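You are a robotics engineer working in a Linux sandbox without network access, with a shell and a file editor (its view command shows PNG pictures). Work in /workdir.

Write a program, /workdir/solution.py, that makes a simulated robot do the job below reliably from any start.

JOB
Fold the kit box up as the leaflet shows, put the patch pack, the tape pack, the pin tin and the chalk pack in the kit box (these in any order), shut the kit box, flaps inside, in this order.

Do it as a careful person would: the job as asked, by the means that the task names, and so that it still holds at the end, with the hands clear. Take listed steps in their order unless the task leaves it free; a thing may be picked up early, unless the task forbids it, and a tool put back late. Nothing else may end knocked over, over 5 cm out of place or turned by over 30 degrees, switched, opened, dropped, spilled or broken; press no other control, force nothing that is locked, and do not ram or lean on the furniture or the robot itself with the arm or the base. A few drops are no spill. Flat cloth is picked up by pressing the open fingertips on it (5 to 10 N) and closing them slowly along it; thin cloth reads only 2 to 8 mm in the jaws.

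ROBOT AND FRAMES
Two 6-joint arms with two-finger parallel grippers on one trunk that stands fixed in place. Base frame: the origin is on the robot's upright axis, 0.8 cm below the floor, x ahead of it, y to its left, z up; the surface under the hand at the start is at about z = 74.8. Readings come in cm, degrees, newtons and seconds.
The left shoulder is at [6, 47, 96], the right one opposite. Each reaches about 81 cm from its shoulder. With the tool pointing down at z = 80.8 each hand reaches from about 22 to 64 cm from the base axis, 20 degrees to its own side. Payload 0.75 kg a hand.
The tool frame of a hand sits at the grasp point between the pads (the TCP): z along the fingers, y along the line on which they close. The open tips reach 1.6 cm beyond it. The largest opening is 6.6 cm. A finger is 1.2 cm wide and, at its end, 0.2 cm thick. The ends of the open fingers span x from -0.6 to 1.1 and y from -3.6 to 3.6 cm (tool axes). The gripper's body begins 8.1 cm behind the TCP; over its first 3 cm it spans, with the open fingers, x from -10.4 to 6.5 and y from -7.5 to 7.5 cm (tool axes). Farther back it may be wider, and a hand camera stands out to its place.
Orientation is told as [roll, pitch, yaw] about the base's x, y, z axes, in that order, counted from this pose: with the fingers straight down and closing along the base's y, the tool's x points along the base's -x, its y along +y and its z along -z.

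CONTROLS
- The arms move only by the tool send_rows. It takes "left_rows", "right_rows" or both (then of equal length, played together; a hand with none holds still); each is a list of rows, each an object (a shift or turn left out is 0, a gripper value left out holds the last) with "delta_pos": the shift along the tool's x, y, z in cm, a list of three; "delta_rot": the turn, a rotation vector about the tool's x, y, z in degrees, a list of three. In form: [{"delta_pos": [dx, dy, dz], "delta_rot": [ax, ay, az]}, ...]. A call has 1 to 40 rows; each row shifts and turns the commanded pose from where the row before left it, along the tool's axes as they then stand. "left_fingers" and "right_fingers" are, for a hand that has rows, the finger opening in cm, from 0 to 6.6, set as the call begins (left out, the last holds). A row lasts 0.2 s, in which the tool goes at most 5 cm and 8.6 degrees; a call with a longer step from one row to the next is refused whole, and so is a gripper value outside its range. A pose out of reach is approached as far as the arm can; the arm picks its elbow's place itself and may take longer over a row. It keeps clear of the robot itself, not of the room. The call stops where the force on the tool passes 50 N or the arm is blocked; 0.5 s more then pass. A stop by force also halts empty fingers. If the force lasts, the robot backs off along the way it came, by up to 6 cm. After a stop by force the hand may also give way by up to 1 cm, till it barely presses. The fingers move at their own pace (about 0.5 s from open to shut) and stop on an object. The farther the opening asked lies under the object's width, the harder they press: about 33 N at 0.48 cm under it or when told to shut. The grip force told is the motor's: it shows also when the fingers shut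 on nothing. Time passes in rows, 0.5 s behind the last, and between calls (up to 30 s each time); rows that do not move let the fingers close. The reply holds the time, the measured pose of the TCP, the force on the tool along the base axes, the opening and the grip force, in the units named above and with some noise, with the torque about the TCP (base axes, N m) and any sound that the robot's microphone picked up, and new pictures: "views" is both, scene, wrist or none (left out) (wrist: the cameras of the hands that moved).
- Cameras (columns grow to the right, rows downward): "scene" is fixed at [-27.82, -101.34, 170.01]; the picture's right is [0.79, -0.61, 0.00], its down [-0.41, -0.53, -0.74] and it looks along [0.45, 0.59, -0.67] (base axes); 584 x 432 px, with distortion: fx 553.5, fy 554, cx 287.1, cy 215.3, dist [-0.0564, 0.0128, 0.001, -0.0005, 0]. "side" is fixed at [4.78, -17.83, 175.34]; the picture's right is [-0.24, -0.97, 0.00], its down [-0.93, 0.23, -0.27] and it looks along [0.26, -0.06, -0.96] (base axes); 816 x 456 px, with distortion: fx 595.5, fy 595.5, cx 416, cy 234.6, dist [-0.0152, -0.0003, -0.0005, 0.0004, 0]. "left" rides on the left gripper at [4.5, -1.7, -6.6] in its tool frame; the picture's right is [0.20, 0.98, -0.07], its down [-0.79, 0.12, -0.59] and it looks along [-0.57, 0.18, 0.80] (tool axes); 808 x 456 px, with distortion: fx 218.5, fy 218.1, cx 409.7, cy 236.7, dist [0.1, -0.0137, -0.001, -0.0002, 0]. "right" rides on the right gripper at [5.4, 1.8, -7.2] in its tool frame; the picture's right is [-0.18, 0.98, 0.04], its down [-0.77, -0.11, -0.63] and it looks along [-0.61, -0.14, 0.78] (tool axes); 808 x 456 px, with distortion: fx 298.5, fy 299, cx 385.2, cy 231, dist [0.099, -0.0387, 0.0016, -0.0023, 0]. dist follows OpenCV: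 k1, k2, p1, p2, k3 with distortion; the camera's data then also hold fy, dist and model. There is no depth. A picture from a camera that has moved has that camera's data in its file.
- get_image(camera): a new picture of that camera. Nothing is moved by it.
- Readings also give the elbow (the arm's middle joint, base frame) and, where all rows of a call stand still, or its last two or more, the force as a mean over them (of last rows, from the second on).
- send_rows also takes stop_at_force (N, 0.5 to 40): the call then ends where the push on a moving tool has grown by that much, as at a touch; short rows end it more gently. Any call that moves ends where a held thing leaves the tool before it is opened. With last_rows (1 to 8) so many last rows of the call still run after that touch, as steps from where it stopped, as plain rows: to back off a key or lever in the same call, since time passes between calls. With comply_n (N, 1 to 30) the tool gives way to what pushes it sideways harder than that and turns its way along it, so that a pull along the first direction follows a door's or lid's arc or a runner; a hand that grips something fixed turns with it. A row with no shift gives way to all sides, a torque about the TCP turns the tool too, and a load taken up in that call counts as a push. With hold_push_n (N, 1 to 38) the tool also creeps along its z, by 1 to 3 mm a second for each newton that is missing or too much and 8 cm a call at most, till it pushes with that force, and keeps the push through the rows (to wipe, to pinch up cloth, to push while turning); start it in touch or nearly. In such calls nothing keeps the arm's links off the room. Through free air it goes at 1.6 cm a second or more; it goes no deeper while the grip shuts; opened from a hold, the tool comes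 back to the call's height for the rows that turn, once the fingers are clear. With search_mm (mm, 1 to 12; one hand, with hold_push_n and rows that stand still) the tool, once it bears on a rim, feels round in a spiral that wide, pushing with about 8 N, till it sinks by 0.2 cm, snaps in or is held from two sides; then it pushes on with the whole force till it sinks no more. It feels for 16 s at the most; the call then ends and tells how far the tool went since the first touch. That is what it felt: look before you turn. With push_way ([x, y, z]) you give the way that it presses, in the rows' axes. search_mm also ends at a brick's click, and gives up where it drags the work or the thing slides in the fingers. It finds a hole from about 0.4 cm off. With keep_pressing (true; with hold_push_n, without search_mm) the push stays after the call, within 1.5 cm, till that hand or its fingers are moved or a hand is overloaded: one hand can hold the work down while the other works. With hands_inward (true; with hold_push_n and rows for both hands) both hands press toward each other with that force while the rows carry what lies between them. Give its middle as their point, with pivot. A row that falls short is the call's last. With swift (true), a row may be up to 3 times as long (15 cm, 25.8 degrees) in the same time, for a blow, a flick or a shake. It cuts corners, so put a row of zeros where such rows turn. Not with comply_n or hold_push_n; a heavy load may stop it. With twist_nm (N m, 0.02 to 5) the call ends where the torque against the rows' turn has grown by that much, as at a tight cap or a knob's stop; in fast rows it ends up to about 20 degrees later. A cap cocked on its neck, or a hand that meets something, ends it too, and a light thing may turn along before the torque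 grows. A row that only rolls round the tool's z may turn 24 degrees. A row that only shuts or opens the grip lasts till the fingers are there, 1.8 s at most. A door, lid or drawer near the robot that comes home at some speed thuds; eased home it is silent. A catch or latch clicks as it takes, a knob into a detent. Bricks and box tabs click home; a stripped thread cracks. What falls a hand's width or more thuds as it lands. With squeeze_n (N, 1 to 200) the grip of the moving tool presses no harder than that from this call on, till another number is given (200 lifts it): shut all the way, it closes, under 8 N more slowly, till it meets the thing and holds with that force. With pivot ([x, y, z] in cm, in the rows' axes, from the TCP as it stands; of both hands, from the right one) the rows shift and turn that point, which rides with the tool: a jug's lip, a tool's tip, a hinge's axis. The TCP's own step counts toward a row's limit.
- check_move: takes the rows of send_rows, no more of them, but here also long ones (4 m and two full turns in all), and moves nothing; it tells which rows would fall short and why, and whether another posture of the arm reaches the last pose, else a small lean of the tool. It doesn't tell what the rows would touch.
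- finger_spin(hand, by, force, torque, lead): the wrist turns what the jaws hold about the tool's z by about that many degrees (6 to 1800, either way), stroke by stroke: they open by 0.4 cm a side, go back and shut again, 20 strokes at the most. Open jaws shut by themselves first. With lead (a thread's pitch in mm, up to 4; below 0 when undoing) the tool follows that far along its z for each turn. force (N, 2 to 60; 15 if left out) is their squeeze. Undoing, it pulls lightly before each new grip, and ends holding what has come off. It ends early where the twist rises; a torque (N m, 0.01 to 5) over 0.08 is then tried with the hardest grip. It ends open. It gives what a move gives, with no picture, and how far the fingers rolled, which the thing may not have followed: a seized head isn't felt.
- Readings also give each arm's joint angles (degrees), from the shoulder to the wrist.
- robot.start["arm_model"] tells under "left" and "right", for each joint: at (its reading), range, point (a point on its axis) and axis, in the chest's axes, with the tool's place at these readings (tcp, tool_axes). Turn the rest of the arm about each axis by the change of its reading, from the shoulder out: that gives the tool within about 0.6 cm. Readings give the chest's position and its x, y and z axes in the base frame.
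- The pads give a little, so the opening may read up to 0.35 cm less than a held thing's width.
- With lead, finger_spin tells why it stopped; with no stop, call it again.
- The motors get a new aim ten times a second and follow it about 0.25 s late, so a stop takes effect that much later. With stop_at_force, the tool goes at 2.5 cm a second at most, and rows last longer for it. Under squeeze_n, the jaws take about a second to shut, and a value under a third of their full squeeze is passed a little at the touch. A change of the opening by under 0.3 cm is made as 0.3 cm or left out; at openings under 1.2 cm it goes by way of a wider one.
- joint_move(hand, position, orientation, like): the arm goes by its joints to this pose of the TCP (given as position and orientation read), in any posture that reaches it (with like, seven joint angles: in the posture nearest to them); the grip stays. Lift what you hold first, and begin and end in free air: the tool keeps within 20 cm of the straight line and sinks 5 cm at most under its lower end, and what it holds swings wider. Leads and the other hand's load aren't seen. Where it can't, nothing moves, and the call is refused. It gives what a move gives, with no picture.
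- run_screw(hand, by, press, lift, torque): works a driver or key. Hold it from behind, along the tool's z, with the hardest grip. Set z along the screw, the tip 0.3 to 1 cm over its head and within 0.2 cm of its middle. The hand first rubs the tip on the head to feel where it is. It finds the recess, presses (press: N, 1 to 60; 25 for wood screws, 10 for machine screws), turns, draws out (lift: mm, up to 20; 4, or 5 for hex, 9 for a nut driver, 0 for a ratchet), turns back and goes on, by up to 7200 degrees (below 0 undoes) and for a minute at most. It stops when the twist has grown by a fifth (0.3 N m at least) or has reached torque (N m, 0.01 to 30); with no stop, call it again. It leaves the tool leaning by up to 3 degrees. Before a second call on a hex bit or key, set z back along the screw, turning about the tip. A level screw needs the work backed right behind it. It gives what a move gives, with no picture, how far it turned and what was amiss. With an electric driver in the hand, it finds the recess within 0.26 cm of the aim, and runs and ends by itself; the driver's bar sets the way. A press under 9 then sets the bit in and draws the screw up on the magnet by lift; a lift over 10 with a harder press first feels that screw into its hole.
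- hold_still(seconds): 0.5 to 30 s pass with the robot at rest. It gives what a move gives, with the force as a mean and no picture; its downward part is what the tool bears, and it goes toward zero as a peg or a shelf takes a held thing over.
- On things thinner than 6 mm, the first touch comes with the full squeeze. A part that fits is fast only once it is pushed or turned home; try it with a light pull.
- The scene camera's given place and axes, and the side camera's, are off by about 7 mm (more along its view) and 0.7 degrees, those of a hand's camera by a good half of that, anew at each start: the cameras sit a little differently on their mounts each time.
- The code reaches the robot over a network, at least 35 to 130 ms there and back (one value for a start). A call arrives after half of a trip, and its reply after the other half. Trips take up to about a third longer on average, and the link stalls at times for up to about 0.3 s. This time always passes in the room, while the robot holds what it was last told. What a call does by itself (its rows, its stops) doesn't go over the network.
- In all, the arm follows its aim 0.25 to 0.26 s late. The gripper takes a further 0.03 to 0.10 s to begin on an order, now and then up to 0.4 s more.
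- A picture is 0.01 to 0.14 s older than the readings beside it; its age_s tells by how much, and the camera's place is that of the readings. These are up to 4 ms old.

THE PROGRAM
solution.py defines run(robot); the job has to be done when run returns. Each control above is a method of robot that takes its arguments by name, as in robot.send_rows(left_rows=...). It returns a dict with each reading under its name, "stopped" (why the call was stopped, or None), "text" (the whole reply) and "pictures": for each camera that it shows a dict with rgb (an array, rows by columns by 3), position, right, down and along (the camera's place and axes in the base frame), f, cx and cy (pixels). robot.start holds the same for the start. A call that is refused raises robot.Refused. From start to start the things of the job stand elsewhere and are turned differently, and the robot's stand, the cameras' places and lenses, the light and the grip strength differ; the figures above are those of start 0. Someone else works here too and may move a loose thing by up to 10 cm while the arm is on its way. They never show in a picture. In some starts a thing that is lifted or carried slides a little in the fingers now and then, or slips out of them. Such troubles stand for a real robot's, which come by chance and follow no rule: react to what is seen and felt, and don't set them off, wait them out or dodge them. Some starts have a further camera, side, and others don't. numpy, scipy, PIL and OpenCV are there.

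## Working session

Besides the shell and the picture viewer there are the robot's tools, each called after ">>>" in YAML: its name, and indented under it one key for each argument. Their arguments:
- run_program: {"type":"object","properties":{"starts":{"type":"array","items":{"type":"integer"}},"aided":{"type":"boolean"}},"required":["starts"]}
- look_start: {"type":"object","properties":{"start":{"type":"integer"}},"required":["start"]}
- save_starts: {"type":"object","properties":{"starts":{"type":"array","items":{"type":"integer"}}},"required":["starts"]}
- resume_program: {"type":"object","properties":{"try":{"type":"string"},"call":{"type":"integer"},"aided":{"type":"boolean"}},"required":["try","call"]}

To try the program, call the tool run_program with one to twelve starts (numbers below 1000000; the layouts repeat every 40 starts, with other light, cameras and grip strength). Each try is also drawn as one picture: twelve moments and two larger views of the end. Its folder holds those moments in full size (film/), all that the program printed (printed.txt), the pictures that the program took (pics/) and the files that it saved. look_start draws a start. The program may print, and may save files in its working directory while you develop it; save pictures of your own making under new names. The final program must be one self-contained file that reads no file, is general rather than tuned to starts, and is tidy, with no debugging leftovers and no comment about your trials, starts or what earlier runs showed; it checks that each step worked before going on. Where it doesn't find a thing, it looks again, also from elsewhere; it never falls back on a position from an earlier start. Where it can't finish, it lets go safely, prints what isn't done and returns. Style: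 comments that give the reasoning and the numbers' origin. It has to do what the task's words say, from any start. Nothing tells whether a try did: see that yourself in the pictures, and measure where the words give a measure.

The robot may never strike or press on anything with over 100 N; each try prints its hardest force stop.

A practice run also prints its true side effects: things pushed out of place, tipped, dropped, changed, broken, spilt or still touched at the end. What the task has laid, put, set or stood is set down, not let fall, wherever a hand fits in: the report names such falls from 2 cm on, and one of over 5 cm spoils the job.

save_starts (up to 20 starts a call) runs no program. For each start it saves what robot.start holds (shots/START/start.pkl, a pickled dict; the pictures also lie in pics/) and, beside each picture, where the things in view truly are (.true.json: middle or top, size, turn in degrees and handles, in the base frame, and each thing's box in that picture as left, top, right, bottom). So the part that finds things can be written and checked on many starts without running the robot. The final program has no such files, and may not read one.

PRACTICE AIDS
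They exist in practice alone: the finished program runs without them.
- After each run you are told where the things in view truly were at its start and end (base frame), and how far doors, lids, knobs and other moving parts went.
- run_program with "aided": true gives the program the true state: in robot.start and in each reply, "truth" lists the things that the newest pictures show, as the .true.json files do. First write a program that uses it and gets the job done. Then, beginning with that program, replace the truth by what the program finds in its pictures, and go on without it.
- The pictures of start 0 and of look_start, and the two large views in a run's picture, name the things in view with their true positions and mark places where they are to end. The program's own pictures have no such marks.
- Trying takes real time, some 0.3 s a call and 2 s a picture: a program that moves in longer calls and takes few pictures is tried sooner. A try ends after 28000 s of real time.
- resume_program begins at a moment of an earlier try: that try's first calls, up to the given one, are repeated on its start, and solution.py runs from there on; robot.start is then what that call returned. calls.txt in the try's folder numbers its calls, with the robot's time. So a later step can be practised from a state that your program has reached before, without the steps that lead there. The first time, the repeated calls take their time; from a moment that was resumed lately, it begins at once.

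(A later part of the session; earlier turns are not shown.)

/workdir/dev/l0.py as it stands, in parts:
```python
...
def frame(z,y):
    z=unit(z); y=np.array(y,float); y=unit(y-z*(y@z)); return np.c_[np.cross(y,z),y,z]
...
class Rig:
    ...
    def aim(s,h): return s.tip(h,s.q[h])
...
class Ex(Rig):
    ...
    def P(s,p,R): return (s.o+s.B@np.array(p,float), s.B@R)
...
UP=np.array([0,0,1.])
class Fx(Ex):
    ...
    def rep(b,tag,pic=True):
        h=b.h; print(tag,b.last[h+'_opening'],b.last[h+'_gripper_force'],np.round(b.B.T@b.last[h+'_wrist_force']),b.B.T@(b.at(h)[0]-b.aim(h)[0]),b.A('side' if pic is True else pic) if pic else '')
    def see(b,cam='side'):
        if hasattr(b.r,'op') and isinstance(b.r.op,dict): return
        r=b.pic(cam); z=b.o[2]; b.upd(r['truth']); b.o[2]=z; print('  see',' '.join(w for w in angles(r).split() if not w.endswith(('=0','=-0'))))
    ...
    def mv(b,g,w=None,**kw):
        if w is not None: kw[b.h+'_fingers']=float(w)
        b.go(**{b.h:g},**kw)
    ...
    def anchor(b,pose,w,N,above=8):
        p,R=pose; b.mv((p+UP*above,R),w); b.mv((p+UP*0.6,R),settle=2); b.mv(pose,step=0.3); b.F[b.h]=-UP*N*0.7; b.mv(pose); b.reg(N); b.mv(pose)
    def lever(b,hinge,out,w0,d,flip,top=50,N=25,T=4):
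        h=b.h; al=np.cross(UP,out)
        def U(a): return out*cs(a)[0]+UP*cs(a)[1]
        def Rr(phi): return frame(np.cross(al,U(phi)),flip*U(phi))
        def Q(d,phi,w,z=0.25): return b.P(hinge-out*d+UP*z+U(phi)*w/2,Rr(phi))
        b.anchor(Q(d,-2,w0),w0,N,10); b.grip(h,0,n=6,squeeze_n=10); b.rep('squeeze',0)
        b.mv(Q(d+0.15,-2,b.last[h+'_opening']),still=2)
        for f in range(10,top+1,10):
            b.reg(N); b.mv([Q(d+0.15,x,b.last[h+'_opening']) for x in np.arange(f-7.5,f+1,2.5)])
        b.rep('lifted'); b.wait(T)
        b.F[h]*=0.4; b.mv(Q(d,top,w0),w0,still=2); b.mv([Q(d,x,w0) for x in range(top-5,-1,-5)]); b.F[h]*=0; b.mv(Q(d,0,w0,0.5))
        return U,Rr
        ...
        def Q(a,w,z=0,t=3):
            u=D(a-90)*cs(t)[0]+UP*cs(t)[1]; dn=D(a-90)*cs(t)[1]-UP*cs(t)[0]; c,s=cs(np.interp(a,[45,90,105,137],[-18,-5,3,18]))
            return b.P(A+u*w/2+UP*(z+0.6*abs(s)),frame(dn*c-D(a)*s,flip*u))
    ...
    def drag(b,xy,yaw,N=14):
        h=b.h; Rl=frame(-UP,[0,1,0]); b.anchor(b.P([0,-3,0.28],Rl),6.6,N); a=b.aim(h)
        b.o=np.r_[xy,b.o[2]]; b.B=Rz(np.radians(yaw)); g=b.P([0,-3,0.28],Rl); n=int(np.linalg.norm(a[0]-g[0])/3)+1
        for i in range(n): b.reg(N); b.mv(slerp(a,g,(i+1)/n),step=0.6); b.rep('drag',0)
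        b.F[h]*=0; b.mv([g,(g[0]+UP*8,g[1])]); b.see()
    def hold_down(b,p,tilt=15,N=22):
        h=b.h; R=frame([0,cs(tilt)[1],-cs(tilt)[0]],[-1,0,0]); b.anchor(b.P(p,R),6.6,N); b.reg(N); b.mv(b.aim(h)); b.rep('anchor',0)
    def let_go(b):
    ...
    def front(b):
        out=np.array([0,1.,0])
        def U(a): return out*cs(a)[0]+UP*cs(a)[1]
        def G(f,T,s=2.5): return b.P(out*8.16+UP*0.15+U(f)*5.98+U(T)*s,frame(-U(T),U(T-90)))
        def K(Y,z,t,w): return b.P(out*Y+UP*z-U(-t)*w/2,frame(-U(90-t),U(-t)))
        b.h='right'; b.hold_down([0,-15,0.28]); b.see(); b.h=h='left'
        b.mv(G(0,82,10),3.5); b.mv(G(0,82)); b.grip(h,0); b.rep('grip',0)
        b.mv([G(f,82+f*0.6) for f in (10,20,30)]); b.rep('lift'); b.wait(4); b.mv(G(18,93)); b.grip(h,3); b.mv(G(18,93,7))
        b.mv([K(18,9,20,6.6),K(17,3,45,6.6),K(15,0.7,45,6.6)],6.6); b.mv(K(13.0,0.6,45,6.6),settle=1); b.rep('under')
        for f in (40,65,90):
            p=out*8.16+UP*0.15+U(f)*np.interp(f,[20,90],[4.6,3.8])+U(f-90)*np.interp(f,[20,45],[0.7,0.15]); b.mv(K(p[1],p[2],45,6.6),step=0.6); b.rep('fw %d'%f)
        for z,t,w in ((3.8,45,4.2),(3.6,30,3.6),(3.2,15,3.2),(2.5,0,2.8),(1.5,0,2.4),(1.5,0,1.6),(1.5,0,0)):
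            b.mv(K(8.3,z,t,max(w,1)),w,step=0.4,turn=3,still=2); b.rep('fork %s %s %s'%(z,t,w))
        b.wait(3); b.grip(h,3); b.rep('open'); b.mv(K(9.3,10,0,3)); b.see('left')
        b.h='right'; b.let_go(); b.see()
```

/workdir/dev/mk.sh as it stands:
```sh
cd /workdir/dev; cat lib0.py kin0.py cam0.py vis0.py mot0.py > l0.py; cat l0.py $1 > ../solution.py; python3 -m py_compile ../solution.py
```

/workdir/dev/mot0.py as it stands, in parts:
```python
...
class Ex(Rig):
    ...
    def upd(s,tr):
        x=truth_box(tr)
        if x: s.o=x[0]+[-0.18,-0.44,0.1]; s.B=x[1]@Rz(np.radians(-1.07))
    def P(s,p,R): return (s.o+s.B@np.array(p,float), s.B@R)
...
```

```bash
cd /workdir; grep -n get_image runs/023*/calls.txt | awk '{printf "%s ",$1"@"$2}' | cut -d' ' -f 12-30; head -3 runs/023*/calls.txt; cd dev; python3 - <<'EOF'
s=open('mot0.py').read()
s=s.replace("def lever(b,hinge,out,w0,d,flip,top=50,N=25,T=4):","def lever(b,hinge,out,w0,d,flip,top=50,N=25,T=4,wide=0):")
s=s.replace("        b.anchor(Q(d,-2,w0),w0,N,10);","        if wide: b.mv([Q(d-wide,0,w0,10),Q(d-wide,0,w0,1.0),Q(d,0,w0,0.9)],w0,step=1.5); b.rep('aligned')\n        b.anchor(Q(d,-2,w0),w0,N,0.6 if wide else 10);")
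a=s.index("        b.h='right'; b.hold_down("); c=s.index("        for z,t,w in")
s=s[:a]+'''        b.h='right'; b.hold_down([0,-4,0.28],25); b.see(); b.h=h='left'
        b.mv([K(17,12,20,6.6),K(16,4,45,6.6)],6.6); b.mv(K(12.5,2.0,45,6.6),settle=1); b.rep('under')
        for f in (50,70,90):
            p=out*8.16+UP*0.15+U(f)*4.2+U(f-90)*0.15; b.mv(K(p[1],p[2],45,6.6),step=0.6); b.rep('fw %d'%f)
'''+s[c:]
open('mot0.py','w').write(s)
EOF
cat > e18.py <<'EOF'
def run(robot):
    b=Fx(robot); h='right'; t0=time.time(); Y=np.array([0,1.,0])
    b.lever(Y*8.16,Y,6.6,0.7,1,wide=2.3); p,R=b.aim(h); b.mv((p+UP*11,R)); b.see()
    b.drag([34,-8],-5); b.mv(b.P([0,-4,12],frame(-UP,[1,0,0]))); b.see()
    b.front()
    print('real',time.time()-t0)
EOF
sed -i 's/-cs(tilt)\[0\]\],\[-1,0,0\])/-cs(tilt)[0]],[1,0,0])/' mot0.py; sed -i 's/b.o=x\[0\]+/b.o=x[0]+MOCK+/; s/^OFF21=/MOCK=np.array([0,-10,0])*(__import__("os").environ.get("DRY")=="1")\nOFF21=/' mot0.py; sh mk.sh e18.py; DRY=1 python3 dry.py 21; python3 -c "
from l0 import *
print(frame([0,.4,-.9],[1,0,0]))"
```

```text
123:123@222.9 138:138@239.1 145:145@252.3 159:159@268.2 166:166@281.4 181:181@297.5 188:188@310.7 200:200@324.6 202:202@328.0 211:211@335.4 216:216@341.3 224:224@354.5 226:226@356.1 228:228@357.6 230:230@358.8 232:232@360.7 234:234@362.8 236:236@364.8 238:238@366.9
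1 0.8 s joint_move
2 1.6 s joint_move
3 4.0 s send_rows
[[-0.    1.    0.  ]
 [ 0.91  0.    0.41]
 [ 0.41  0.   -0.91]]Traceback (most recent call last):
  File "/workdir/dev/dry.py", line 32, in <module>
    with contextlib.redirect_stdout(io.StringIO()): f(m)
                                                    ~^^^
  File "../solution.py", line 285, in run
    b.lever(Y*8.16,Y,6.6,0.7,1,wide=2.3); p,R=b.aim(h); b.mv((p+UP*11,R)); b.see()
    ~~~~~~~^^^^^^^^^^^^^^^^^^^^^^^^^^^^^
  File "../solution.py", line 229, in lever
    if wide: b.mv([Q(d-wide,0,w0,10),Q(d-wide,0,w0,1.0),Q(d,0,w0,0.9)],w0,step=1.5); b.rep('aligned')
             ~~~~^^^^^^^^^^^^^^^^^^^^^^^^^^^^^^^^^^^^^^^^^^^^^^^^^^^^^^^^^^^^^^^^^^
  File "../solution.py", line 219, in mv
    b.go(**{b.h:g},**kw)
    ~~~~^^^^^^^^^^^^^^^^
  File "../solution.py", line 150, in go
    for i in range(1,n+1): Q[h].append(s.solve(h,slerp(g[k-1],g[k],i/n),Q[h][-1]))
                                       ~~~~~~~^^^^^^^^^^^^^^^^^^^^^^^^^^^^^^^^^^^
  File "../solution.py", line 142, in solve
    if q is None: raise RuntimeError('reach %s %s'%(h,pose[0]))
                  ^^^^^^^^^^^^^^^^^^^^^^^^^^^^^^^^^^^^^^^^^^^^^
RuntimeError: reach right [40.83  1.78 83.5 ]
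```

```bash
cd /workdir/dev; sed -i 's/s.o=x\[0\]+/s.o=x[0]+MOCK+/' mot0.py; sh mk.sh e18.py; DRY=1 python3 dry.py 21
```

```text
dry ok 75 calls 81 s
```

>>> resume_program:
  try: "023_start21"
  call: 188
  aided: true

```text
start 21: the program ran to its end; ended at 406 s after 78 calls; force stops 0; side effects: none; picture: runs/024_start21/film.png
truly, at the start (base frame, cm): kit box middle [38.5, -10.6, 73.6], turned 170.0 degrees; patch pack middle [35.7, 28.8, 74.5], turned 119.0 degrees; kit box inside top [38.5, -10.7, 73.7], turned 170.0 degrees; tape pack middle [48.7, 17.7, 74.3], turned -111.0 degrees; pin tin middle [60.0, 18.8, 74.4], turned 78.0 degrees; chalk pack middle [56.2, 28.8, 74.4], turned -41.0 degrees; kit box right side middle [27.4, -8.5, 73.6], turned to -0.0 degrees (shut 90.0, open 0.0); kit box front wall middle [40.5, 0.1, 73.6], turned to -0.0 degrees (shut 90.0, open 0.0); kit box right front ear middle [29.4, 2.0, 73.6], turned to -0.0 degrees (shut 90.0, open 0.0); kit box wall top middle [41.0, 3.0, 73.6], turned to -0.0 degrees (shut 90.0, open 0.0); kit box inner wall middle [41.6, 5.9, 73.6], turned to -0.0 degrees (shut 90.0, open 0.0); kit box back wall middle [36.6, -21.2, 73.6], turned to -0.0 degrees (shut 90.0, open 0.0); kit box right back ear middle [25.5, -19.1, 73.6], turned to 0.0 degrees (shut 90.0, open 0.0); kit box left side middle [49.7, -12.6, 73.6], turned to -0.0 degrees (shut 90.0, open 0.0); side wall middle [50.2, 37.9, 79.5], turned -90.0 degrees; kit box left front ear middle [51.6, -2.0, 73.6], turned to -0.0 degrees (shut 90.0, open 0.0)
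truly, at the end (base frame, cm): kit box middle [35.8, -9.0, 73.6], turned 174.0 degrees; patch pack middle [35.7, 28.8, 74.5], turned 119.0 degrees; kit box inside top [35.8, -9.2, 73.8], turned 174.0 degrees; tape pack middle [48.7, 17.7, 74.3], turned -111.0 degrees; pin tin middle [60.0, 18.8, 74.4], turned 78.0 degrees; chalk pack middle [56.2, 28.8, 74.4], turned -41.0 degrees; kit box inner wall middle [36.9, 0.7, 80.3], turned to 75.2 degrees (shut 90.0, open 0.0); kit box wall top middle [37.1, 2.4, 78.2], turned to 5.7 degrees (shut 90.0, open 0.0); kit box front wall middle [36.9, 0.7, 75.8], turned to 54.1 degrees (shut 90.0, open 0.0); kit box right front ear middle [30.4, 0.0, 76.8], turned to 79.5 degrees (shut 90.0, open 0.0); kit box left front ear middle [43.1, -1.4, 76.8], turned to 79.1 degrees (shut 90.0, open 0.0); kit box right back ear middle [28.3, -17.2, 76.8], turned to 66.9 degrees (shut 90.0, open 0.0); kit box left back ear middle [41.3, -18.7, 76.7], turned to 66.2 degrees (shut 90.0, open 0.0); kit box right side middle [26.6, -8.0, 76.2], turned to 78.0 degrees (shut 90.0, open 0.0); kit box back wall middle [34.6, -19.8, 73.6], turned to -0.0 degrees (shut 90.0, open 0.0); kit box left side middle [44.9, -10.0, 76.2], turned to 78.1 degrees (shut 90.0, open 0.0)
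truly, parts that move: kit box right side turns from 90 (shut) to 0 (open) degrees: -0 at the start, -0 to 88 on the way, 78 at the end; kit box front wall turns from 90 (shut) to 0 (open) degrees: -0 at the start, -0 to 95.1 on the way, 54.1 at the end; kit box right front ear turns from 90 (shut) to 0 (open) degrees: -0 at the start, -0 to 135.6 on the way, 79.5 at the end; kit box wall top turns from 90 (shut) to 0 (open) degrees: -0 at the start, -0 to 16.4 on the way, 5.7 at the end; kit box inner wall turns from 90 (shut) to 0 (open) degrees: -0 at the start, -0 to 96.1 on the way, 75.2 at the end; kit box back wall turns from 90 (shut) to 0 (open) degrees: -0 at the start, -0.1 to 0.1 on the way, -0 at the end; kit box right back ear turns from 90 (shut) to 0 (open) degrees: 0 at the start, 0 to 130.3 on the way, 66.9 at the end; kit box left side turns from 90 (shut) to 0 (open) degrees: -0 at the start, -0 to 82 on the way, 78.1 at the end
 [ 0.65 -0.79 -0.07] 
drag 6.5 0.0 [ 0. -6. 14.] [ 0.96 -0.89 -0.09] 
drag 6.52 0.1 [ 1. -6. 13.] [ 0.91 -0.81 -0.06] 
drag 6.5 0.2 [ 1. -7. 15.] [ 1.14 -0.85 -0.04] 
drag 6.5 0.2 [ 0. -8. 14.] [ 1.18 -0.83 -0.05] 
  see box [35.1, -8.5, 73.6] y175.0 t0 fw=22 iw=75 lbe=75 lfe=75 ls=76 rbe=76 rfe=79 rs=75 wt=4
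  see box [35.1, -8.5, 73.6] y175.0 t0 fw=22 iw=75 lbe=75 lfe=75 ls=76 rbe=76 rfe=79 rs=75 wt=4
anchor 6.55 0.0 [-3. -4. 20.] [ 0.02  0.03 -0.05] 
  see box [35.1, -8.5, 73.6] y175.0 t0 fw=22 lbe=66 lfe=75 ls=76 rbe=68 rfe=79 rs=76 wt=4
under 6.59 0.2 [-4. 14.  2.] [ 0.99  1.11 -0.2 ] box [35.6, -8.9, 73.6] y174.0 t0 fw=14 iw=86 lbe=66 lfe=75 ls=76 rbe=68 rfe=79 rs=76 wt=5
fw 50 6.59 0.1 [-6. 16.  8.] [1.48 1.08 0.89] box [35.9, -9.1, 73.6] y173.0 t0 fw=39 iw=96 lbe=66 lfe=75 ls=76 rbe=68 rfe=79 rs=76 wt=8
fw 70 6.57 0.0 [-3.  9. 10.] [1.36 0.23 1.79] box [35.9, -9.1, 73.6] y173.0 t0 fw=64 iw=90 lbe=66 lfe=81 ls=75 rbe=68 rfe=81 rs=75 wt=8
fw 90 6.48 0.1 [-3.  7. 17.] [ 1.32 -0.19  1.95] box [35.9, -9.1, 73.6] y173.0 t0 fw=83 iw=83 lbe=66 lfe=98 ls=75 rbe=68 rfe=98 rs=75 wt=8
fork 3.8 45 4.2 3.99 0.1 [ 3.  1. 19.] [ 1.28 -0.76  2.52] box [35.9, -9.1, 73.6] y173.0 t0 fw=89 iw=79 lbe=66 lfe=98 ls=76 rbe=68 rfe=99 rs=75 wt=6
fork 3.6 30 3.6 3.46 0.1 [-3.  6. 20.] [ 1.32 -0.69  2.74] box [35.9, -9.1, 73.6] y173.0 t0 fw=87 iw=79 lbe=66 lfe=95 ls=76 rbe=68 rfe=96 rs=76 wt=5
fork 3.2 15 3.2 3.08 0.0 [-2.  5. 21.] [ 1.26 -0.91  3.12] box [35.9, -9.1, 73.6] y173.0 t0 fw=89 iw=79 lbe=66 lfe=98 ls=76 rbe=68 rfe=98 rs=76 wt=5
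fork 2.5 0 2.8 2.74 0.2 [-3.  5. 25.] [ 1.26 -1.2   3.77] box [35.9, -9.1, 73.6] y173.0 t0 fw=91 iw=80 lbe=66 lfe=101 ls=76 rbe=68 rfe=101 rs=76 wt=5
fork 1.5 0 2.4 2.49 1.2 [ 2. -1. 45.] [ 1.33 -1.6   4.79] box [35.9, -9.1, 73.6] y173.0 t0 fw=94 iw=72 lbe=66 lfe=106 ls=77 rbe=68 rfe=106 rs=77 wt=13
fork 1.5 0 1.6 1.58 0.0 [ 3. -3. 25.] [ 1.27 -1.53  4.76] box [35.9, -9.1, 73.6] y173.0 t0 fw=94 iw=74 lbe=66 lfe=106 ls=78 rbe=68 rfe=107 rs=78 wt=11
fork 1.5 0 0 0.0 25.0 [ 0.  2. 28.] [ 1.31 -1.21  4.63] box [36.0, -9.1, 73.6] y173.0 t0 fw=95 iw=68 lbe=66 lfe=115 ls=78 rbe=67 rfe=119 rs=78 wt=16
open 3.0 0.3 [ 1. -1. 28.] [ 1.32 -1.5   4.8 ] box [36.0, -9.1, 73.6] y173.0 t0 fw=83 iw=83 lbe=66 lfe=95 ls=78 rbe=67 rfe=99 rs=77 wt=12
  see box [35.9, -9.1, 73.6] y173.0 t0 fw=54 iw=75 lbe=66 lfe=79 ls=78 rbe=67 rfe=80 rs=78 wt=6
  see box [35.8, -9.0, 73.6] y174.0 t0 fw=54 iw=75 lbe=66 lfe=79 ls=78 rbe=67 rfe=80 rs=78 wt=6
real 118.36553955078125
```

```bash
cd /workdir; head -5 runs/024*/printed.txt | cut -c1-170
```

```text
aligned 6.57 0.2 [ 3.  6. -2.] [-0.07  0.13  0.01] box [37.2, -20.1, 73.6] y174.0 t0 iw=74 lbe=75 lfe=75 ls=77 rbe=76 rfe=79 rs=75 wt=4
squeeze 5.62 9.2 [-3. -8. 23.] [-0.09 -0.13 -0.15] 
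lifted 5.47 8.0 [-5. -8. 35.] [-0.21 -0.02  0.31] box [37.1, -20.5, 73.6] y174.0 t0 fw=52 iw=87 lbe=75 lfe=76 ls=76 rbe=76 rfe=79 rs=75 wt=9
  see box [37.3, -20.3, 73.6] y174.0 t0 fw=20 iw=75 lbe=75 lfe=76 ls=76 rbe=76 rfe=79 rs=75 wt=4
drag 6.52 0.1 [-1. -7. 13.] [ 0.65 -0.79 -0.07] 
```

```bash
cd /workdir; grep -n get_image runs/024*/calls.txt | awk '{printf "%s ",$1"@"$2}' | cut -d' ' -f 19-26; cd dev; python3 - <<'EOF'
s=open('mot0.py').read()
s=s.replace("b.hold_down([0,-4,0.28],25)","b.hold_down([0,-4.5,0.28],17)")
s=s.replace("b.mv([K(17,12,20,6.6),K(16,4,45,6.6)],6.6); b.mv(K(12.5,2.0,45,6.6),settle=1)","b.mv([K(17,12,20,6.6),K(16,4,45,6.6),K(14.8,0.8,45,6.6)],6.6); b.mv(K(12.3,0.9,45,6.6),step=0.6)").replace("for f in (50,70,90):","for f in (40,55,70,90):")
open('mot0.py','w').write(s)
EOF
sh mk.sh e18.py; DRY=1 python3 dry.py 21
```

```text
192:192@317.8 206:206@338.7 212:212@349.7 224:224@364.7 226:226@368.4 235:235@376.1 239:239@381.0 241:241@382.4
dry ok 76 calls 82 s
```

>>> resume_program:
  try: "023_start21"
  call: 188
  aided: true

```text
start 21: the program ran to its end; ended at 407 s after 78 calls; force stops 0; side effects: none; picture: runs/025_start21/film.png
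truly, at the start (base frame, cm): kit box middle [38.5, -10.6, 73.6], turned 170.0 degrees; patch pack middle [35.7, 28.8, 74.5], turned 119.0 degrees; kit box inside top [38.5, -10.7, 73.7], turned 170.0 degrees; tape pack middle [48.7, 17.7, 74.3], turned -111.0 degrees; pin tin middle [60.0, 18.8, 74.4], turned 78.0 degrees; chalk pack middle [56.2, 28.8, 74.4], turned -41.0 degrees; kit box right side middle [27.4, -8.5, 73.6], turned to -0.0 degrees (shut 90.0, open 0.0); kit box front wall middle [40.5, 0.1, 73.6], turned to -0.0 degrees (shut 90.0, open 0.0); kit box right front ear middle [29.4, 2.0, 73.6], turned to -0.0 degrees (shut 90.0, open 0.0); kit box wall top middle [41.0, 3.0, 73.6], turned to -0.0 degrees (shut 90.0, open 0.0); kit box inner wall middle [41.6, 5.9, 73.6], turned to -0.0 degrees (shut 90.0, open 0.0); kit box back wall middle [36.6, -21.2, 73.6], turned to -0.0 degrees (shut 90.0, open 0.0); kit box right back ear middle [25.5, -19.1, 73.6], turned to 0.0 degrees (shut 90.0, open 0.0); kit box left side middle [49.7, -12.6, 73.6], turned to -0.0 degrees (shut 90.0, open 0.0); side wall middle [50.2, 37.9, 79.5], turned -90.0 degrees; kit box left front ear middle [51.6, -2.0, 73.6], turned to -0.0 degrees (shut 90.0, open 0.0)
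truly, at the end (base frame, cm): kit box middle [35.6, -8.9, 73.6], turned 175.0 degrees; patch pack middle [35.7, 28.8, 74.5], turned 119.0 degrees; kit box inside top [35.6, -9.0, 73.8], turned 175.0 degrees; tape pack middle [48.7, 17.7, 74.3], turned -111.0 degrees; pin tin middle [60.0, 18.8, 74.4], turned 78.0 degrees; chalk pack middle [56.2, 28.8, 74.4], turned -41.0 degrees; kit box inner wall middle [36.5, 1.2, 80.3], turned to 75.2 degrees (shut 90.0, open 0.0); kit box wall top middle [36.7, 2.7, 78.0], turned to 4.0 degrees (shut 90.0, open 0.0); kit box front wall middle [36.5, 0.9, 75.7], turned to 51.6 degrees (shut 90.0, open 0.0); kit box left front ear middle [42.6, -1.1, 76.7], turned to 79.2 degrees (shut 90.0, open 0.0); kit box right front ear middle [30.1, 0.1, 76.8], turned to 79.5 degrees (shut 90.0, open 0.0); kit box left back ear middle [41.1, -18.2, 76.7], turned to 71.6 degrees (shut 90.0, open 0.0); kit box right back ear middle [28.4, -16.8, 76.7], turned to 75.2 degrees (shut 90.0, open 0.0); kit box back wall middle [34.6, -19.6, 73.6], turned to 0.0 degrees (shut 90.0, open 0.0); kit box left side middle [44.7, -9.7, 76.2], turned to 79.5 degrees (shut 90.0, open 0.0); kit box right side middle [26.5, -8.0, 76.2], turned to 78.9 degrees (shut 90.0, open 0.0)
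truly, parts that move: kit box right side turns from 90 (shut) to 0 (open) degrees: -0 at the start, -0 to 83.4 on the way, 78.9 at the end; kit box front wall turns from 90 (shut) to 0 (open) degrees: -0 at the start, -0 to 91.8 on the way, 51.6 at the end; kit box right front ear turns from 90 (shut) to 0 (open) degrees: -0 at the start, -0 to 97.4 on the way, 79.5 at the end; kit box wall top turns from 90 (shut) to 0 (open) degrees: -0 at the start, -0 to 14.3 on the way, 4 at the end; kit box inner wall turns from 90 (shut) to 0 (open) degrees: -0 at the start, -0 to 117.1 on the way, 75.2 at the end; kit box back wall turns from 90 (shut) to 0 (open) degrees: -0 at the start, -0.1 to 0.1 on the way, 0 at the end; kit box right back ear turns from 90 (shut) to 0 (open) degrees: 0 at the start, 0 to 76.2 on the way, 75.2 at the end; kit box left side turns from 90 (shut) to 0 (open) degrees: -0 at the start, -0 to 83.4 on the way, 79.5 at the end
 1.25 -1.13 -0.11] 
drag 6.5 0.0 [ 1. -8. 16.] [ 1.37 -1.06 -0.09] 
  see box [35.5, -8.7, 73.6] y175.0 t0 fw=22 iw=75 lbe=75 lfe=75 ls=76 rbe=76 rfe=79 rs=75 wt=4
  see box [35.5, -8.7, 73.6] y175.0 t0 fw=22 iw=75 lbe=75 lfe=75 ls=76 rbe=76 rfe=79 rs=75 wt=4
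anchor 6.55 0.1 [-1. -3. 22.] [ 0.17  0.13 -0.11] 
  see box [35.5, -8.7, 73.6] y175.0 t0 fw=22 lbe=72 lfe=75 ls=76 rbe=76 rfe=79 rs=75 wt=4
under 6.59 0.1 [-2.  2.  2.] [-0.    0.02 -0.06] box [35.5, -8.7, 73.6] y175.0 t0 fw=22 iw=75 lbe=72 lfe=75 ls=76 rbe=76 rfe=79 rs=75 wt=4
fw 40 6.59 0.1 [ 1. -1. -4.] [-0.08  0.21 -0.44] box [35.5, -8.7, 73.6] y175.0 t0 fw=37 iw=75 lbe=72 lfe=75 ls=76 rbe=76 rfe=79 rs=75 wt=4
fw 55 6.59 0.1 [-2.  1. -4.] [-0.06  0.34 -0.44] box [35.5, -8.7, 73.6] y175.0 t0 fw=47 iw=75 lbe=72 lfe=75 ls=76 rbe=76 rfe=79 rs=75 wt=4
fw 70 6.59 0.0 [-5.  6. -1.] [ 0.02  0.53 -0.39] box [35.5, -8.7, 73.6] y175.0 t0 fw=60 iw=75 lbe=72 lfe=79 ls=74 rbe=76 rfe=80 rs=75 wt=4
fw 90 6.59 0.1 [-5.  7.  4.] [ 0.06  0.36 -0.23] box [35.5, -8.7, 73.6] y175.0 t0 fw=84 iw=74 lbe=72 lfe=88 ls=74 rbe=76 rfe=88 rs=74 wt=4
fork 3.8 45 4.2 4.24 1.1 [-0.  2.  7.] [0.26 0.05 0.37] box [35.5, -8.7, 73.6] y175.0 t0 fw=88 iw=72 lbe=72 lfe=89 ls=76 rbe=76 rfe=90 rs=75 wt=2
fork 3.6 30 3.6 3.63 0.2 [-2.  5. 10.] [ 0.27 -0.19  0.98] box [35.5, -8.7, 73.6] y175.0 t0 fw=92 iw=78 lbe=72 lfe=96 ls=77 rbe=76 rfe=97 rs=77 wt=5
fork 3.2 15 3.2 3.21 0.0 [-11.  14.  21.] [ 0.38 -0.26  1.9 ] box [35.5, -8.7, 73.6] y175.0 t0 fw=92 iw=83 lbe=72 lfe=97 ls=78 rbe=76 rfe=97 rs=78 wt=8
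fork 2.5 0 2.8 2.98 7.7 [-13.  16.  28.] [ 0.51 -0.46  3.12] box [35.6, -8.8, 73.6] y175.0 t0 fw=92 iw=89 lbe=72 lfe=97 ls=80 rbe=76 rfe=97 rs=80 wt=9
fork 1.5 0 2.4 2.93 17.3 [-10.  14.  42.] [ 0.58 -0.63  3.97] box [35.6, -8.8, 73.6] y174.0 t0 fw=91 iw=95 lbe=72 lfe=96 ls=80 rbe=75 rfe=96 rs=80 wt=7
fork 1.5 0 1.6 2.34 24.5 [-8. 11. 26.] [ 0.55 -0.71  3.86] box [35.6, -8.8, 73.6] y174.0 t0 fw=91 iw=105 lbe=72 lfe=93 ls=81 rbe=75 rfe=93 rs=81 wt=2
fork 1.5 0 0 1.88 32.6 [-7.  9. 25.] [ 0.61 -0.76  3.9 ] box [35.6, -8.8, 73.6] y174.0 t0 fw=91 iw=111 lbe=72 lfe=92 ls=82 rbe=75 rfe=92 rs=82 wt=1
open 2.94 0.1 [ 0.  1. 11.] [ 0.79 -0.72  3.06] box [35.7, -8.9, 73.6] y174.0 t0 fw=91 iw=113 lbe=72 lfe=91 ls=83 rbe=75 rfe=91 rs=83 wt=14
  see box [35.6, -8.8, 73.6] y175.0 t0 fw=52 iw=75 lbe=72 lfe=79 ls=80 rbe=75 rfe=80 rs=79 wt=4
  see box [35.6, -8.9, 73.6] y175.0 t0 fw=52 iw=75 lbe=72 lfe=79 ls=80 rbe=75 rfe=80 rs=79 wt=4
real 122.27974581718445
```

```bash
cd /workdir; ls dev runs; wc -l dev/*.py
```

```text
dev:
a3.py
a4.py
a5.py
a6.py
a7.py
a8.py
a9.py
cal.pkl
cam0.py
dry.py
e1.py
e10.py
e11.py
e12.py
e13.py
e14.py
e15.py
e16.py
e17.py
e18.py
e2.py
e3.py
e4.py
e5.py
e6.py
e7.py
e8.py
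e9.py
kin0.py
l0.py
lib0.py
mk.sh
mont.py
mot0.py
plot.py
top.py
vis0.py

runs:
003_start1
004_start21
005_start21
005_start23
005_start35
006_start21
007_start21
008_start21
009_start21
010_start21
011_start21
012_start21
013_start21
014_start21
015_start21
016_start21
017_start21
018_start21
019_start21
020_start21
021_start21
022_start21
023_start21
024_start21
025_start21
   23 dev/a3.py
   34 dev/a4.py
   28 dev/a5.py
   28 dev/a6.py
   28 dev/a7.py
   26 dev/a8.py
   11 dev/a9.py
    8 dev/cam0.py
   33 dev/dry.py
   30 dev/e1.py
   17 dev/e10.py
   23 dev/e11.py
   32 dev/e12.py
   43 dev/e13.py
   10 dev/e14.py
    7 dev/e15.py
   12 dev/e16.py
    6 dev/e17.py
    6 dev/e18.py
   23 dev/e2.py
   24 dev/e3.py
   15 dev/e4.py
   13 dev/e5.py
   20 dev/e6.py
   15 dev/e7.py
   16 dev/e8.py
   23 dev/e9.py
   30 dev/kin0.py
  282 dev/l0.py
   61 dev/lib0.py
   13 dev/mont.py
  158 dev/mot0.py
   19 dev/plot.py
   17 dev/top.py
   25 dev/vis0.py
 1159 total
```

```bash
cd /workdir/dev; cat lib0.py kin0.py cam0.py vis0.py
```

```text
import numpy as np, cv2, pickle, time
from scipy.spatial.transform import Rotation as Rot, Slerp
np.set_printoptions(precision=2, suppress=True, linewidth=200)
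R_DOWN = np.diag([-1.0, 1.0, -1.0])
def rpy2R(o): return Rot.from_euler('xyz', o, degrees=True).as_matrix() @ R_DOWN
def R2rpy(R): return Rot.from_matrix(R @ R_DOWN).as_euler('xyz', degrees=True)
def unit(v): v=np.asarray(v,float); return v/np.linalg.norm(v)
def rot(axis,deg): return Rot.from_rotvec(unit(axis)*np.radians(deg)).as_matrix()
class Bot:
    def __init__(s, robot):
        s.r=robot; s.last=robot.start; s.cmd={}; s.log=[]
        for h in ('left','right'): s.sync(h)
    def meas(s,h): return np.array(s.last[h+'_position'],float), rpy2R(s.last[h+'_orientation'])
    def sync(s,h): s.cmd[h]=s.meas(h)
    def move(s, left=None, right=None, step=3.0, turn=7.0, n=None, still=0, **kw):
        goals={h:g for h,g in (('left',left),('right',right)) if g is not None}
        N=1
        for h,(p,R) in goals.items():
            p0,R0=s.cmd[h]
            N=max(N,int(np.ceil(np.linalg.norm(np.array(p)-p0)/step)),int(np.ceil(np.degrees(Rot.from_matrix(R0.T@R).magnitude())/turn)))
        N=n or N
        paths={}
        for h,(p,R) in goals.items():
            p0,R0=s.cmd[h]; rv=Rot.from_matrix(R0.T@R).as_rotvec()
            paths[h]=[(p0+(np.array(p)-p0)*t,R0@Rot.from_rotvec(rv*t).as_matrix()) for t in list(np.arange(1,N+1)/N)+[1]*still]
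        return s.play(paths,**kw)
    def play(s,paths,**kw):
        N=len(next(iter(paths.values())))
        for a in range(0,N,40):
            args=dict(kw)
            if a+40<N: args.pop('views',None)
            for h,P in paths.items():
                p0,R0=s.cmd[h]; rows=[]
                for p,R in P[a:a+40]:
                    rows.append({'delta_pos':(R0.T@(p-p0)).tolist(),'delta_rot':np.degrees(Rot.from_matrix(R0.T@R).as_rotvec()).tolist()}); p0,R0=p,R
                s.cmd[h]=(p0,R0); args[h+'_rows']=rows
            s.last=s.r.send_rows(**args)
            s.log.append((dict(s.cmd),s.last))
            if s.last['stopped']: print('STOPPED',s.last['stopped']); break
        return s.last
    def show(s,tag,hands=('left','right')):
        for h in hands:
            p,R=s.meas(h); pc,Rc=s.cmd[h]
            print(tag,h[0],'t',s.last['t'],'p',p,'err',p-pc,'rerr',np.degrees(Rot.from_matrix(R@Rc.T).as_rotvec()),'F',s.last[h+'_wrist_force'],'op',s.last[h+'_opening'],s.last[h+'_gripper_force'])
    def pic(s,cam):
        r=s.r.get_image(camera=cam); s.log.append((dict(s.cmd),r)); return r
    def save(s): pickle.dump(s.log,open('log.pkl','wb'))
TIP=np.array([0.0,0,1.65])
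def truth_box(tr):
    T={t['name']:t for t in tr}
    if 'kit box' not in T: return None
    b=T['kit box']; return np.array([b['centre'][0],b['centre'][1],b['foot_top_z'][0]]), rot([0,0,1],b['yaw']-180)
def angles(r):
    tr=r['truth']; tr=tr['things'] if isinstance(tr,dict) else tr
    o=[]
    for t in sorted(tr,key=lambda t:t['name']):
        if t['name']=='kit box': o.append('box %s y%s t%s'%(t['centre'],t['yaw'],t['tilt']))
        elif 'now' in t and t['name'].startswith('kit box'): o.append(''.join(w[0] for w in t['name'][8:].split())+'=%.0f'%t['now'])
    return ' '.join(o)
def frame(z,y):
    z=unit(z); y=np.array(y,float); y=unit(y-z*(y@z)); return np.c_[np.cross(y,z),y,z]
SH={'left':np.array([6.0,47.0,96.0]),'right':np.array([6.0,-47.0,96.0])}
L1=30.585; A1=np.radians(11.23); L2=30.0; L3=19.98
def Rx(a): c,s=np.cos(a),np.sin(a); return np.array([[1,0,0],[0,c,-s],[0,s,c]])
def Ry(a): c,s=np.cos(a),np.sin(a); return np.array([[c,0,s],[0,1,0],[-s,0,c]])
def Rz(a): c,s=np.cos(a),np.sin(a); return np.array([[c,-s,0],[s,c,0],[0,0,1]])
FL=np.array([[0,0,1.],[0,1,0],[-1,0,0]])
def fk(h,q,full=False):
    R0=Rz(q[0]); R1=R0@Ry(q[1]); e=SH[h]+R1@Ry(A1)@[0,0,L1]
    R2=R1@Ry(q[2]-np.pi/2); w=e+R2[:,0]*L2
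    R3=R2@Rx(q[3]); R4=R3@Ry(q[4]); R5=R4@Rx(q[5]); p=w+R5[:,0]*L3
    if full: return p,R5@FL,np.array([SH[h],SH[h],e,w,w,w]),np.array([[0,0,1],R0[:,1],R0[:,1],R2[:,0],R3[:,1],R4[:,0]])
    return p,R5@FL
def ik(h,p,R,near):
    w=p-R[:,2]*L3-SH[h]; q0=np.arctan2(w[1],w[0]); r=np.hypot(w[0],w[1]); d=np.linalg.norm(w)
    c=(L1*L1+d*d-L2*L2)/(2*L1*d)
    if c>1: return None
    a=np.arctan2(r,w[2])-np.arccos(c); q1=a-A1
    pit=np.arctan2(-(w[2]-L1*np.cos(a)),r-L1*np.sin(a)); q2=pit-q1+np.pi/2
    M=(Rz(q0)@Ry(pit)).T@R@FL.T
    best=None
    for s in (1,-1):
        q=np.array([q0,q1,q2,np.arctan2(s*M[1,0],-s*M[2,0]),s*np.arccos(np.clip(M[0,0],-1,1)),np.arctan2(s*M[0,1],s*M[0,2])])
        q=near+(q-near+np.pi)%(2*np.pi)-np.pi
        if best is None or np.abs(q-near).sum()<np.abs(best-near).sum(): best=q
    return best
def joints(h,r):
    q=np.radians(np.delete(r[h+'_joint angles'],2))
    return q*[-1,1,1,-1,1,-1] if h=='left' else q
def jac(h,q):
    p,R,P,A=fk(h,q,True); return np.r_[np.cross(A,p-P).T,A.T]
def camR(c): return np.c_[c['right'],c['down'],c['along']]
def project(c,P,pose=None):
    p,R=pose if pose is not None else (np.asarray(c['position']),camR(c))
    X=(np.asarray(P,float)-p)@R; z=np.maximum(X[...,2],1e-3); x=X[...,0]/z; y=X[...,1]/z
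    k1,k2,p1,p2,k3=c['dist']; r2=x*x+y*y; s=1+r2*(k1+r2*(k2+r2*k3))
    u=x*s+2*p1*x*y+p2*(r2+2*x*x); v=y*s+p1*(r2+2*y*y)+2*p2*x*y
    ok=(X[...,2]>0.5)&(1+r2*(3*k1+r2*(5*k2+7*r2*k3))>0.3)&(r2<6)
    return np.where(ok[...,None],np.stack([c['f']*u+c['cx'],c['fy']*v+c['cy']],-1),-1e4)
from scipy.optimize import least_squares
def grav(h,q):
    p,R,P,A=fk(h,q,True)
    ms=[(1,0.8,0.3*P[1]+0.7*P[2]),(2,0.75,0.4*P[2]+0.6*P[3]),(5,0.75,P[3]+R[:,2]*8.0-R[:,0]*1.0)]
    return np.array([sum(m*9.81*np.cross((x-P[j])/100,[0,0,-1])@A[j] for k,m,x in ms if k>=j) for j in range(6)])
HALF=[(3.1,19.2),(3.2,19.5),(6.3,19.5),(6.4,19.2),(8.05,19.2),(8.4,14.15),(8.4,13.5),(8.7,13.5),(8.7,7.9),(8.95,7.9),(8.95,13.8),(12.7,13.8),(13.75,11.9),(13.75,7.85),(13.95,7.85),(13.95,-7.85),(13.75,-7.85),(13.75,-11.9),(12.7,-13.8),(8.95,-13.8),(8.95,-7.9),(8.55,-7.9),(8.55,-13.5),(8.2,-13.5),(8.2,-14.1),(9.0,-14.4),(10.2,-15.4),(11.5,-17.1),(12.6,-19.0),(12.6,-26.4),(8.2,-28.1),(8.2,-28.8),(7.6,-28.8),(6.5,-33.3)]
def outline(step=0.5):
    loops=[HALF+[(-x,y) for x,y in HALF[::-1]]]+[[(a,7.25),(b,7.25),(b,7.7),(a,7.7)] for a,b in ((2.95,6.6),(-6.6,-2.95))]
    P=[];N=[];I=[];k=0
    for L in loops:
        L=np.array(L)
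        for a,b in zip(L,np.roll(L,-1,0)):
            l=np.linalg.norm(b-a); n=int((l-0.3)/step+0.5); t=(b-a)/l
            for s in (np.arange(n)+0.5)/max(n,1): P.append(np.r_[a+t*(0.15+s*(l-0.3)),0.3]); N.append([-t[1],t[0],0]); I.append(k)
            k+=1
    return np.array(P),np.array(N),np.array(I)
def samp(im,uv): return cv2.remap(im,uv[...,0].astype(np.float32),uv[...,1].astype(np.float32),cv2.INTER_LINEAR,borderMode=cv2.BORDER_REPLICATE)
def find_edges(c,img,bad,P,N,pose,rng):
    T=np.cross(N,[0,0,1.]); uv=project(c,P,pose); t=project(c,P+T*0.05,pose)-uv; n=np.c_[t[:,1],-t[:,0]]; n/=np.linalg.norm(n,axis=1)[:,None]+1e-9
    n*=np.sign(np.sum(n*(project(c,P+N*0.05,pose)-uv),1))[:,None]
    s=np.arange(-rng-1,rng+1.01,0.5); L=samp(img,uv[:,None]+n[:,None]*s[None,:,None]); g=L[:,:-4]-L[:,4:]; s=s[2:-2]
    k=np.clip((g*(1-0.4*(s/rng)**2)).argmax(1),1,len(s)-2); i=np.arange(len(k)); a,b,d=g[i,k-1],g[i,k],g[i,k+1]
    off=s[k]+0.25*np.clip((a-d)/np.minimum(a-2*b+d,-1e-6),-2,2); m=uv+n*off[:,None]; H,W=img.shape
    ok=(b>0.12*L.max(1))&(m[:,0]>3)&(m[:,0]<W-4)&(m[:,1]>3)&(m[:,1]<H-4)&(samp(bad,m[:,None])[:,0]==0)&(np.abs(off)<rng-0.5)
    return ok,m,n
```

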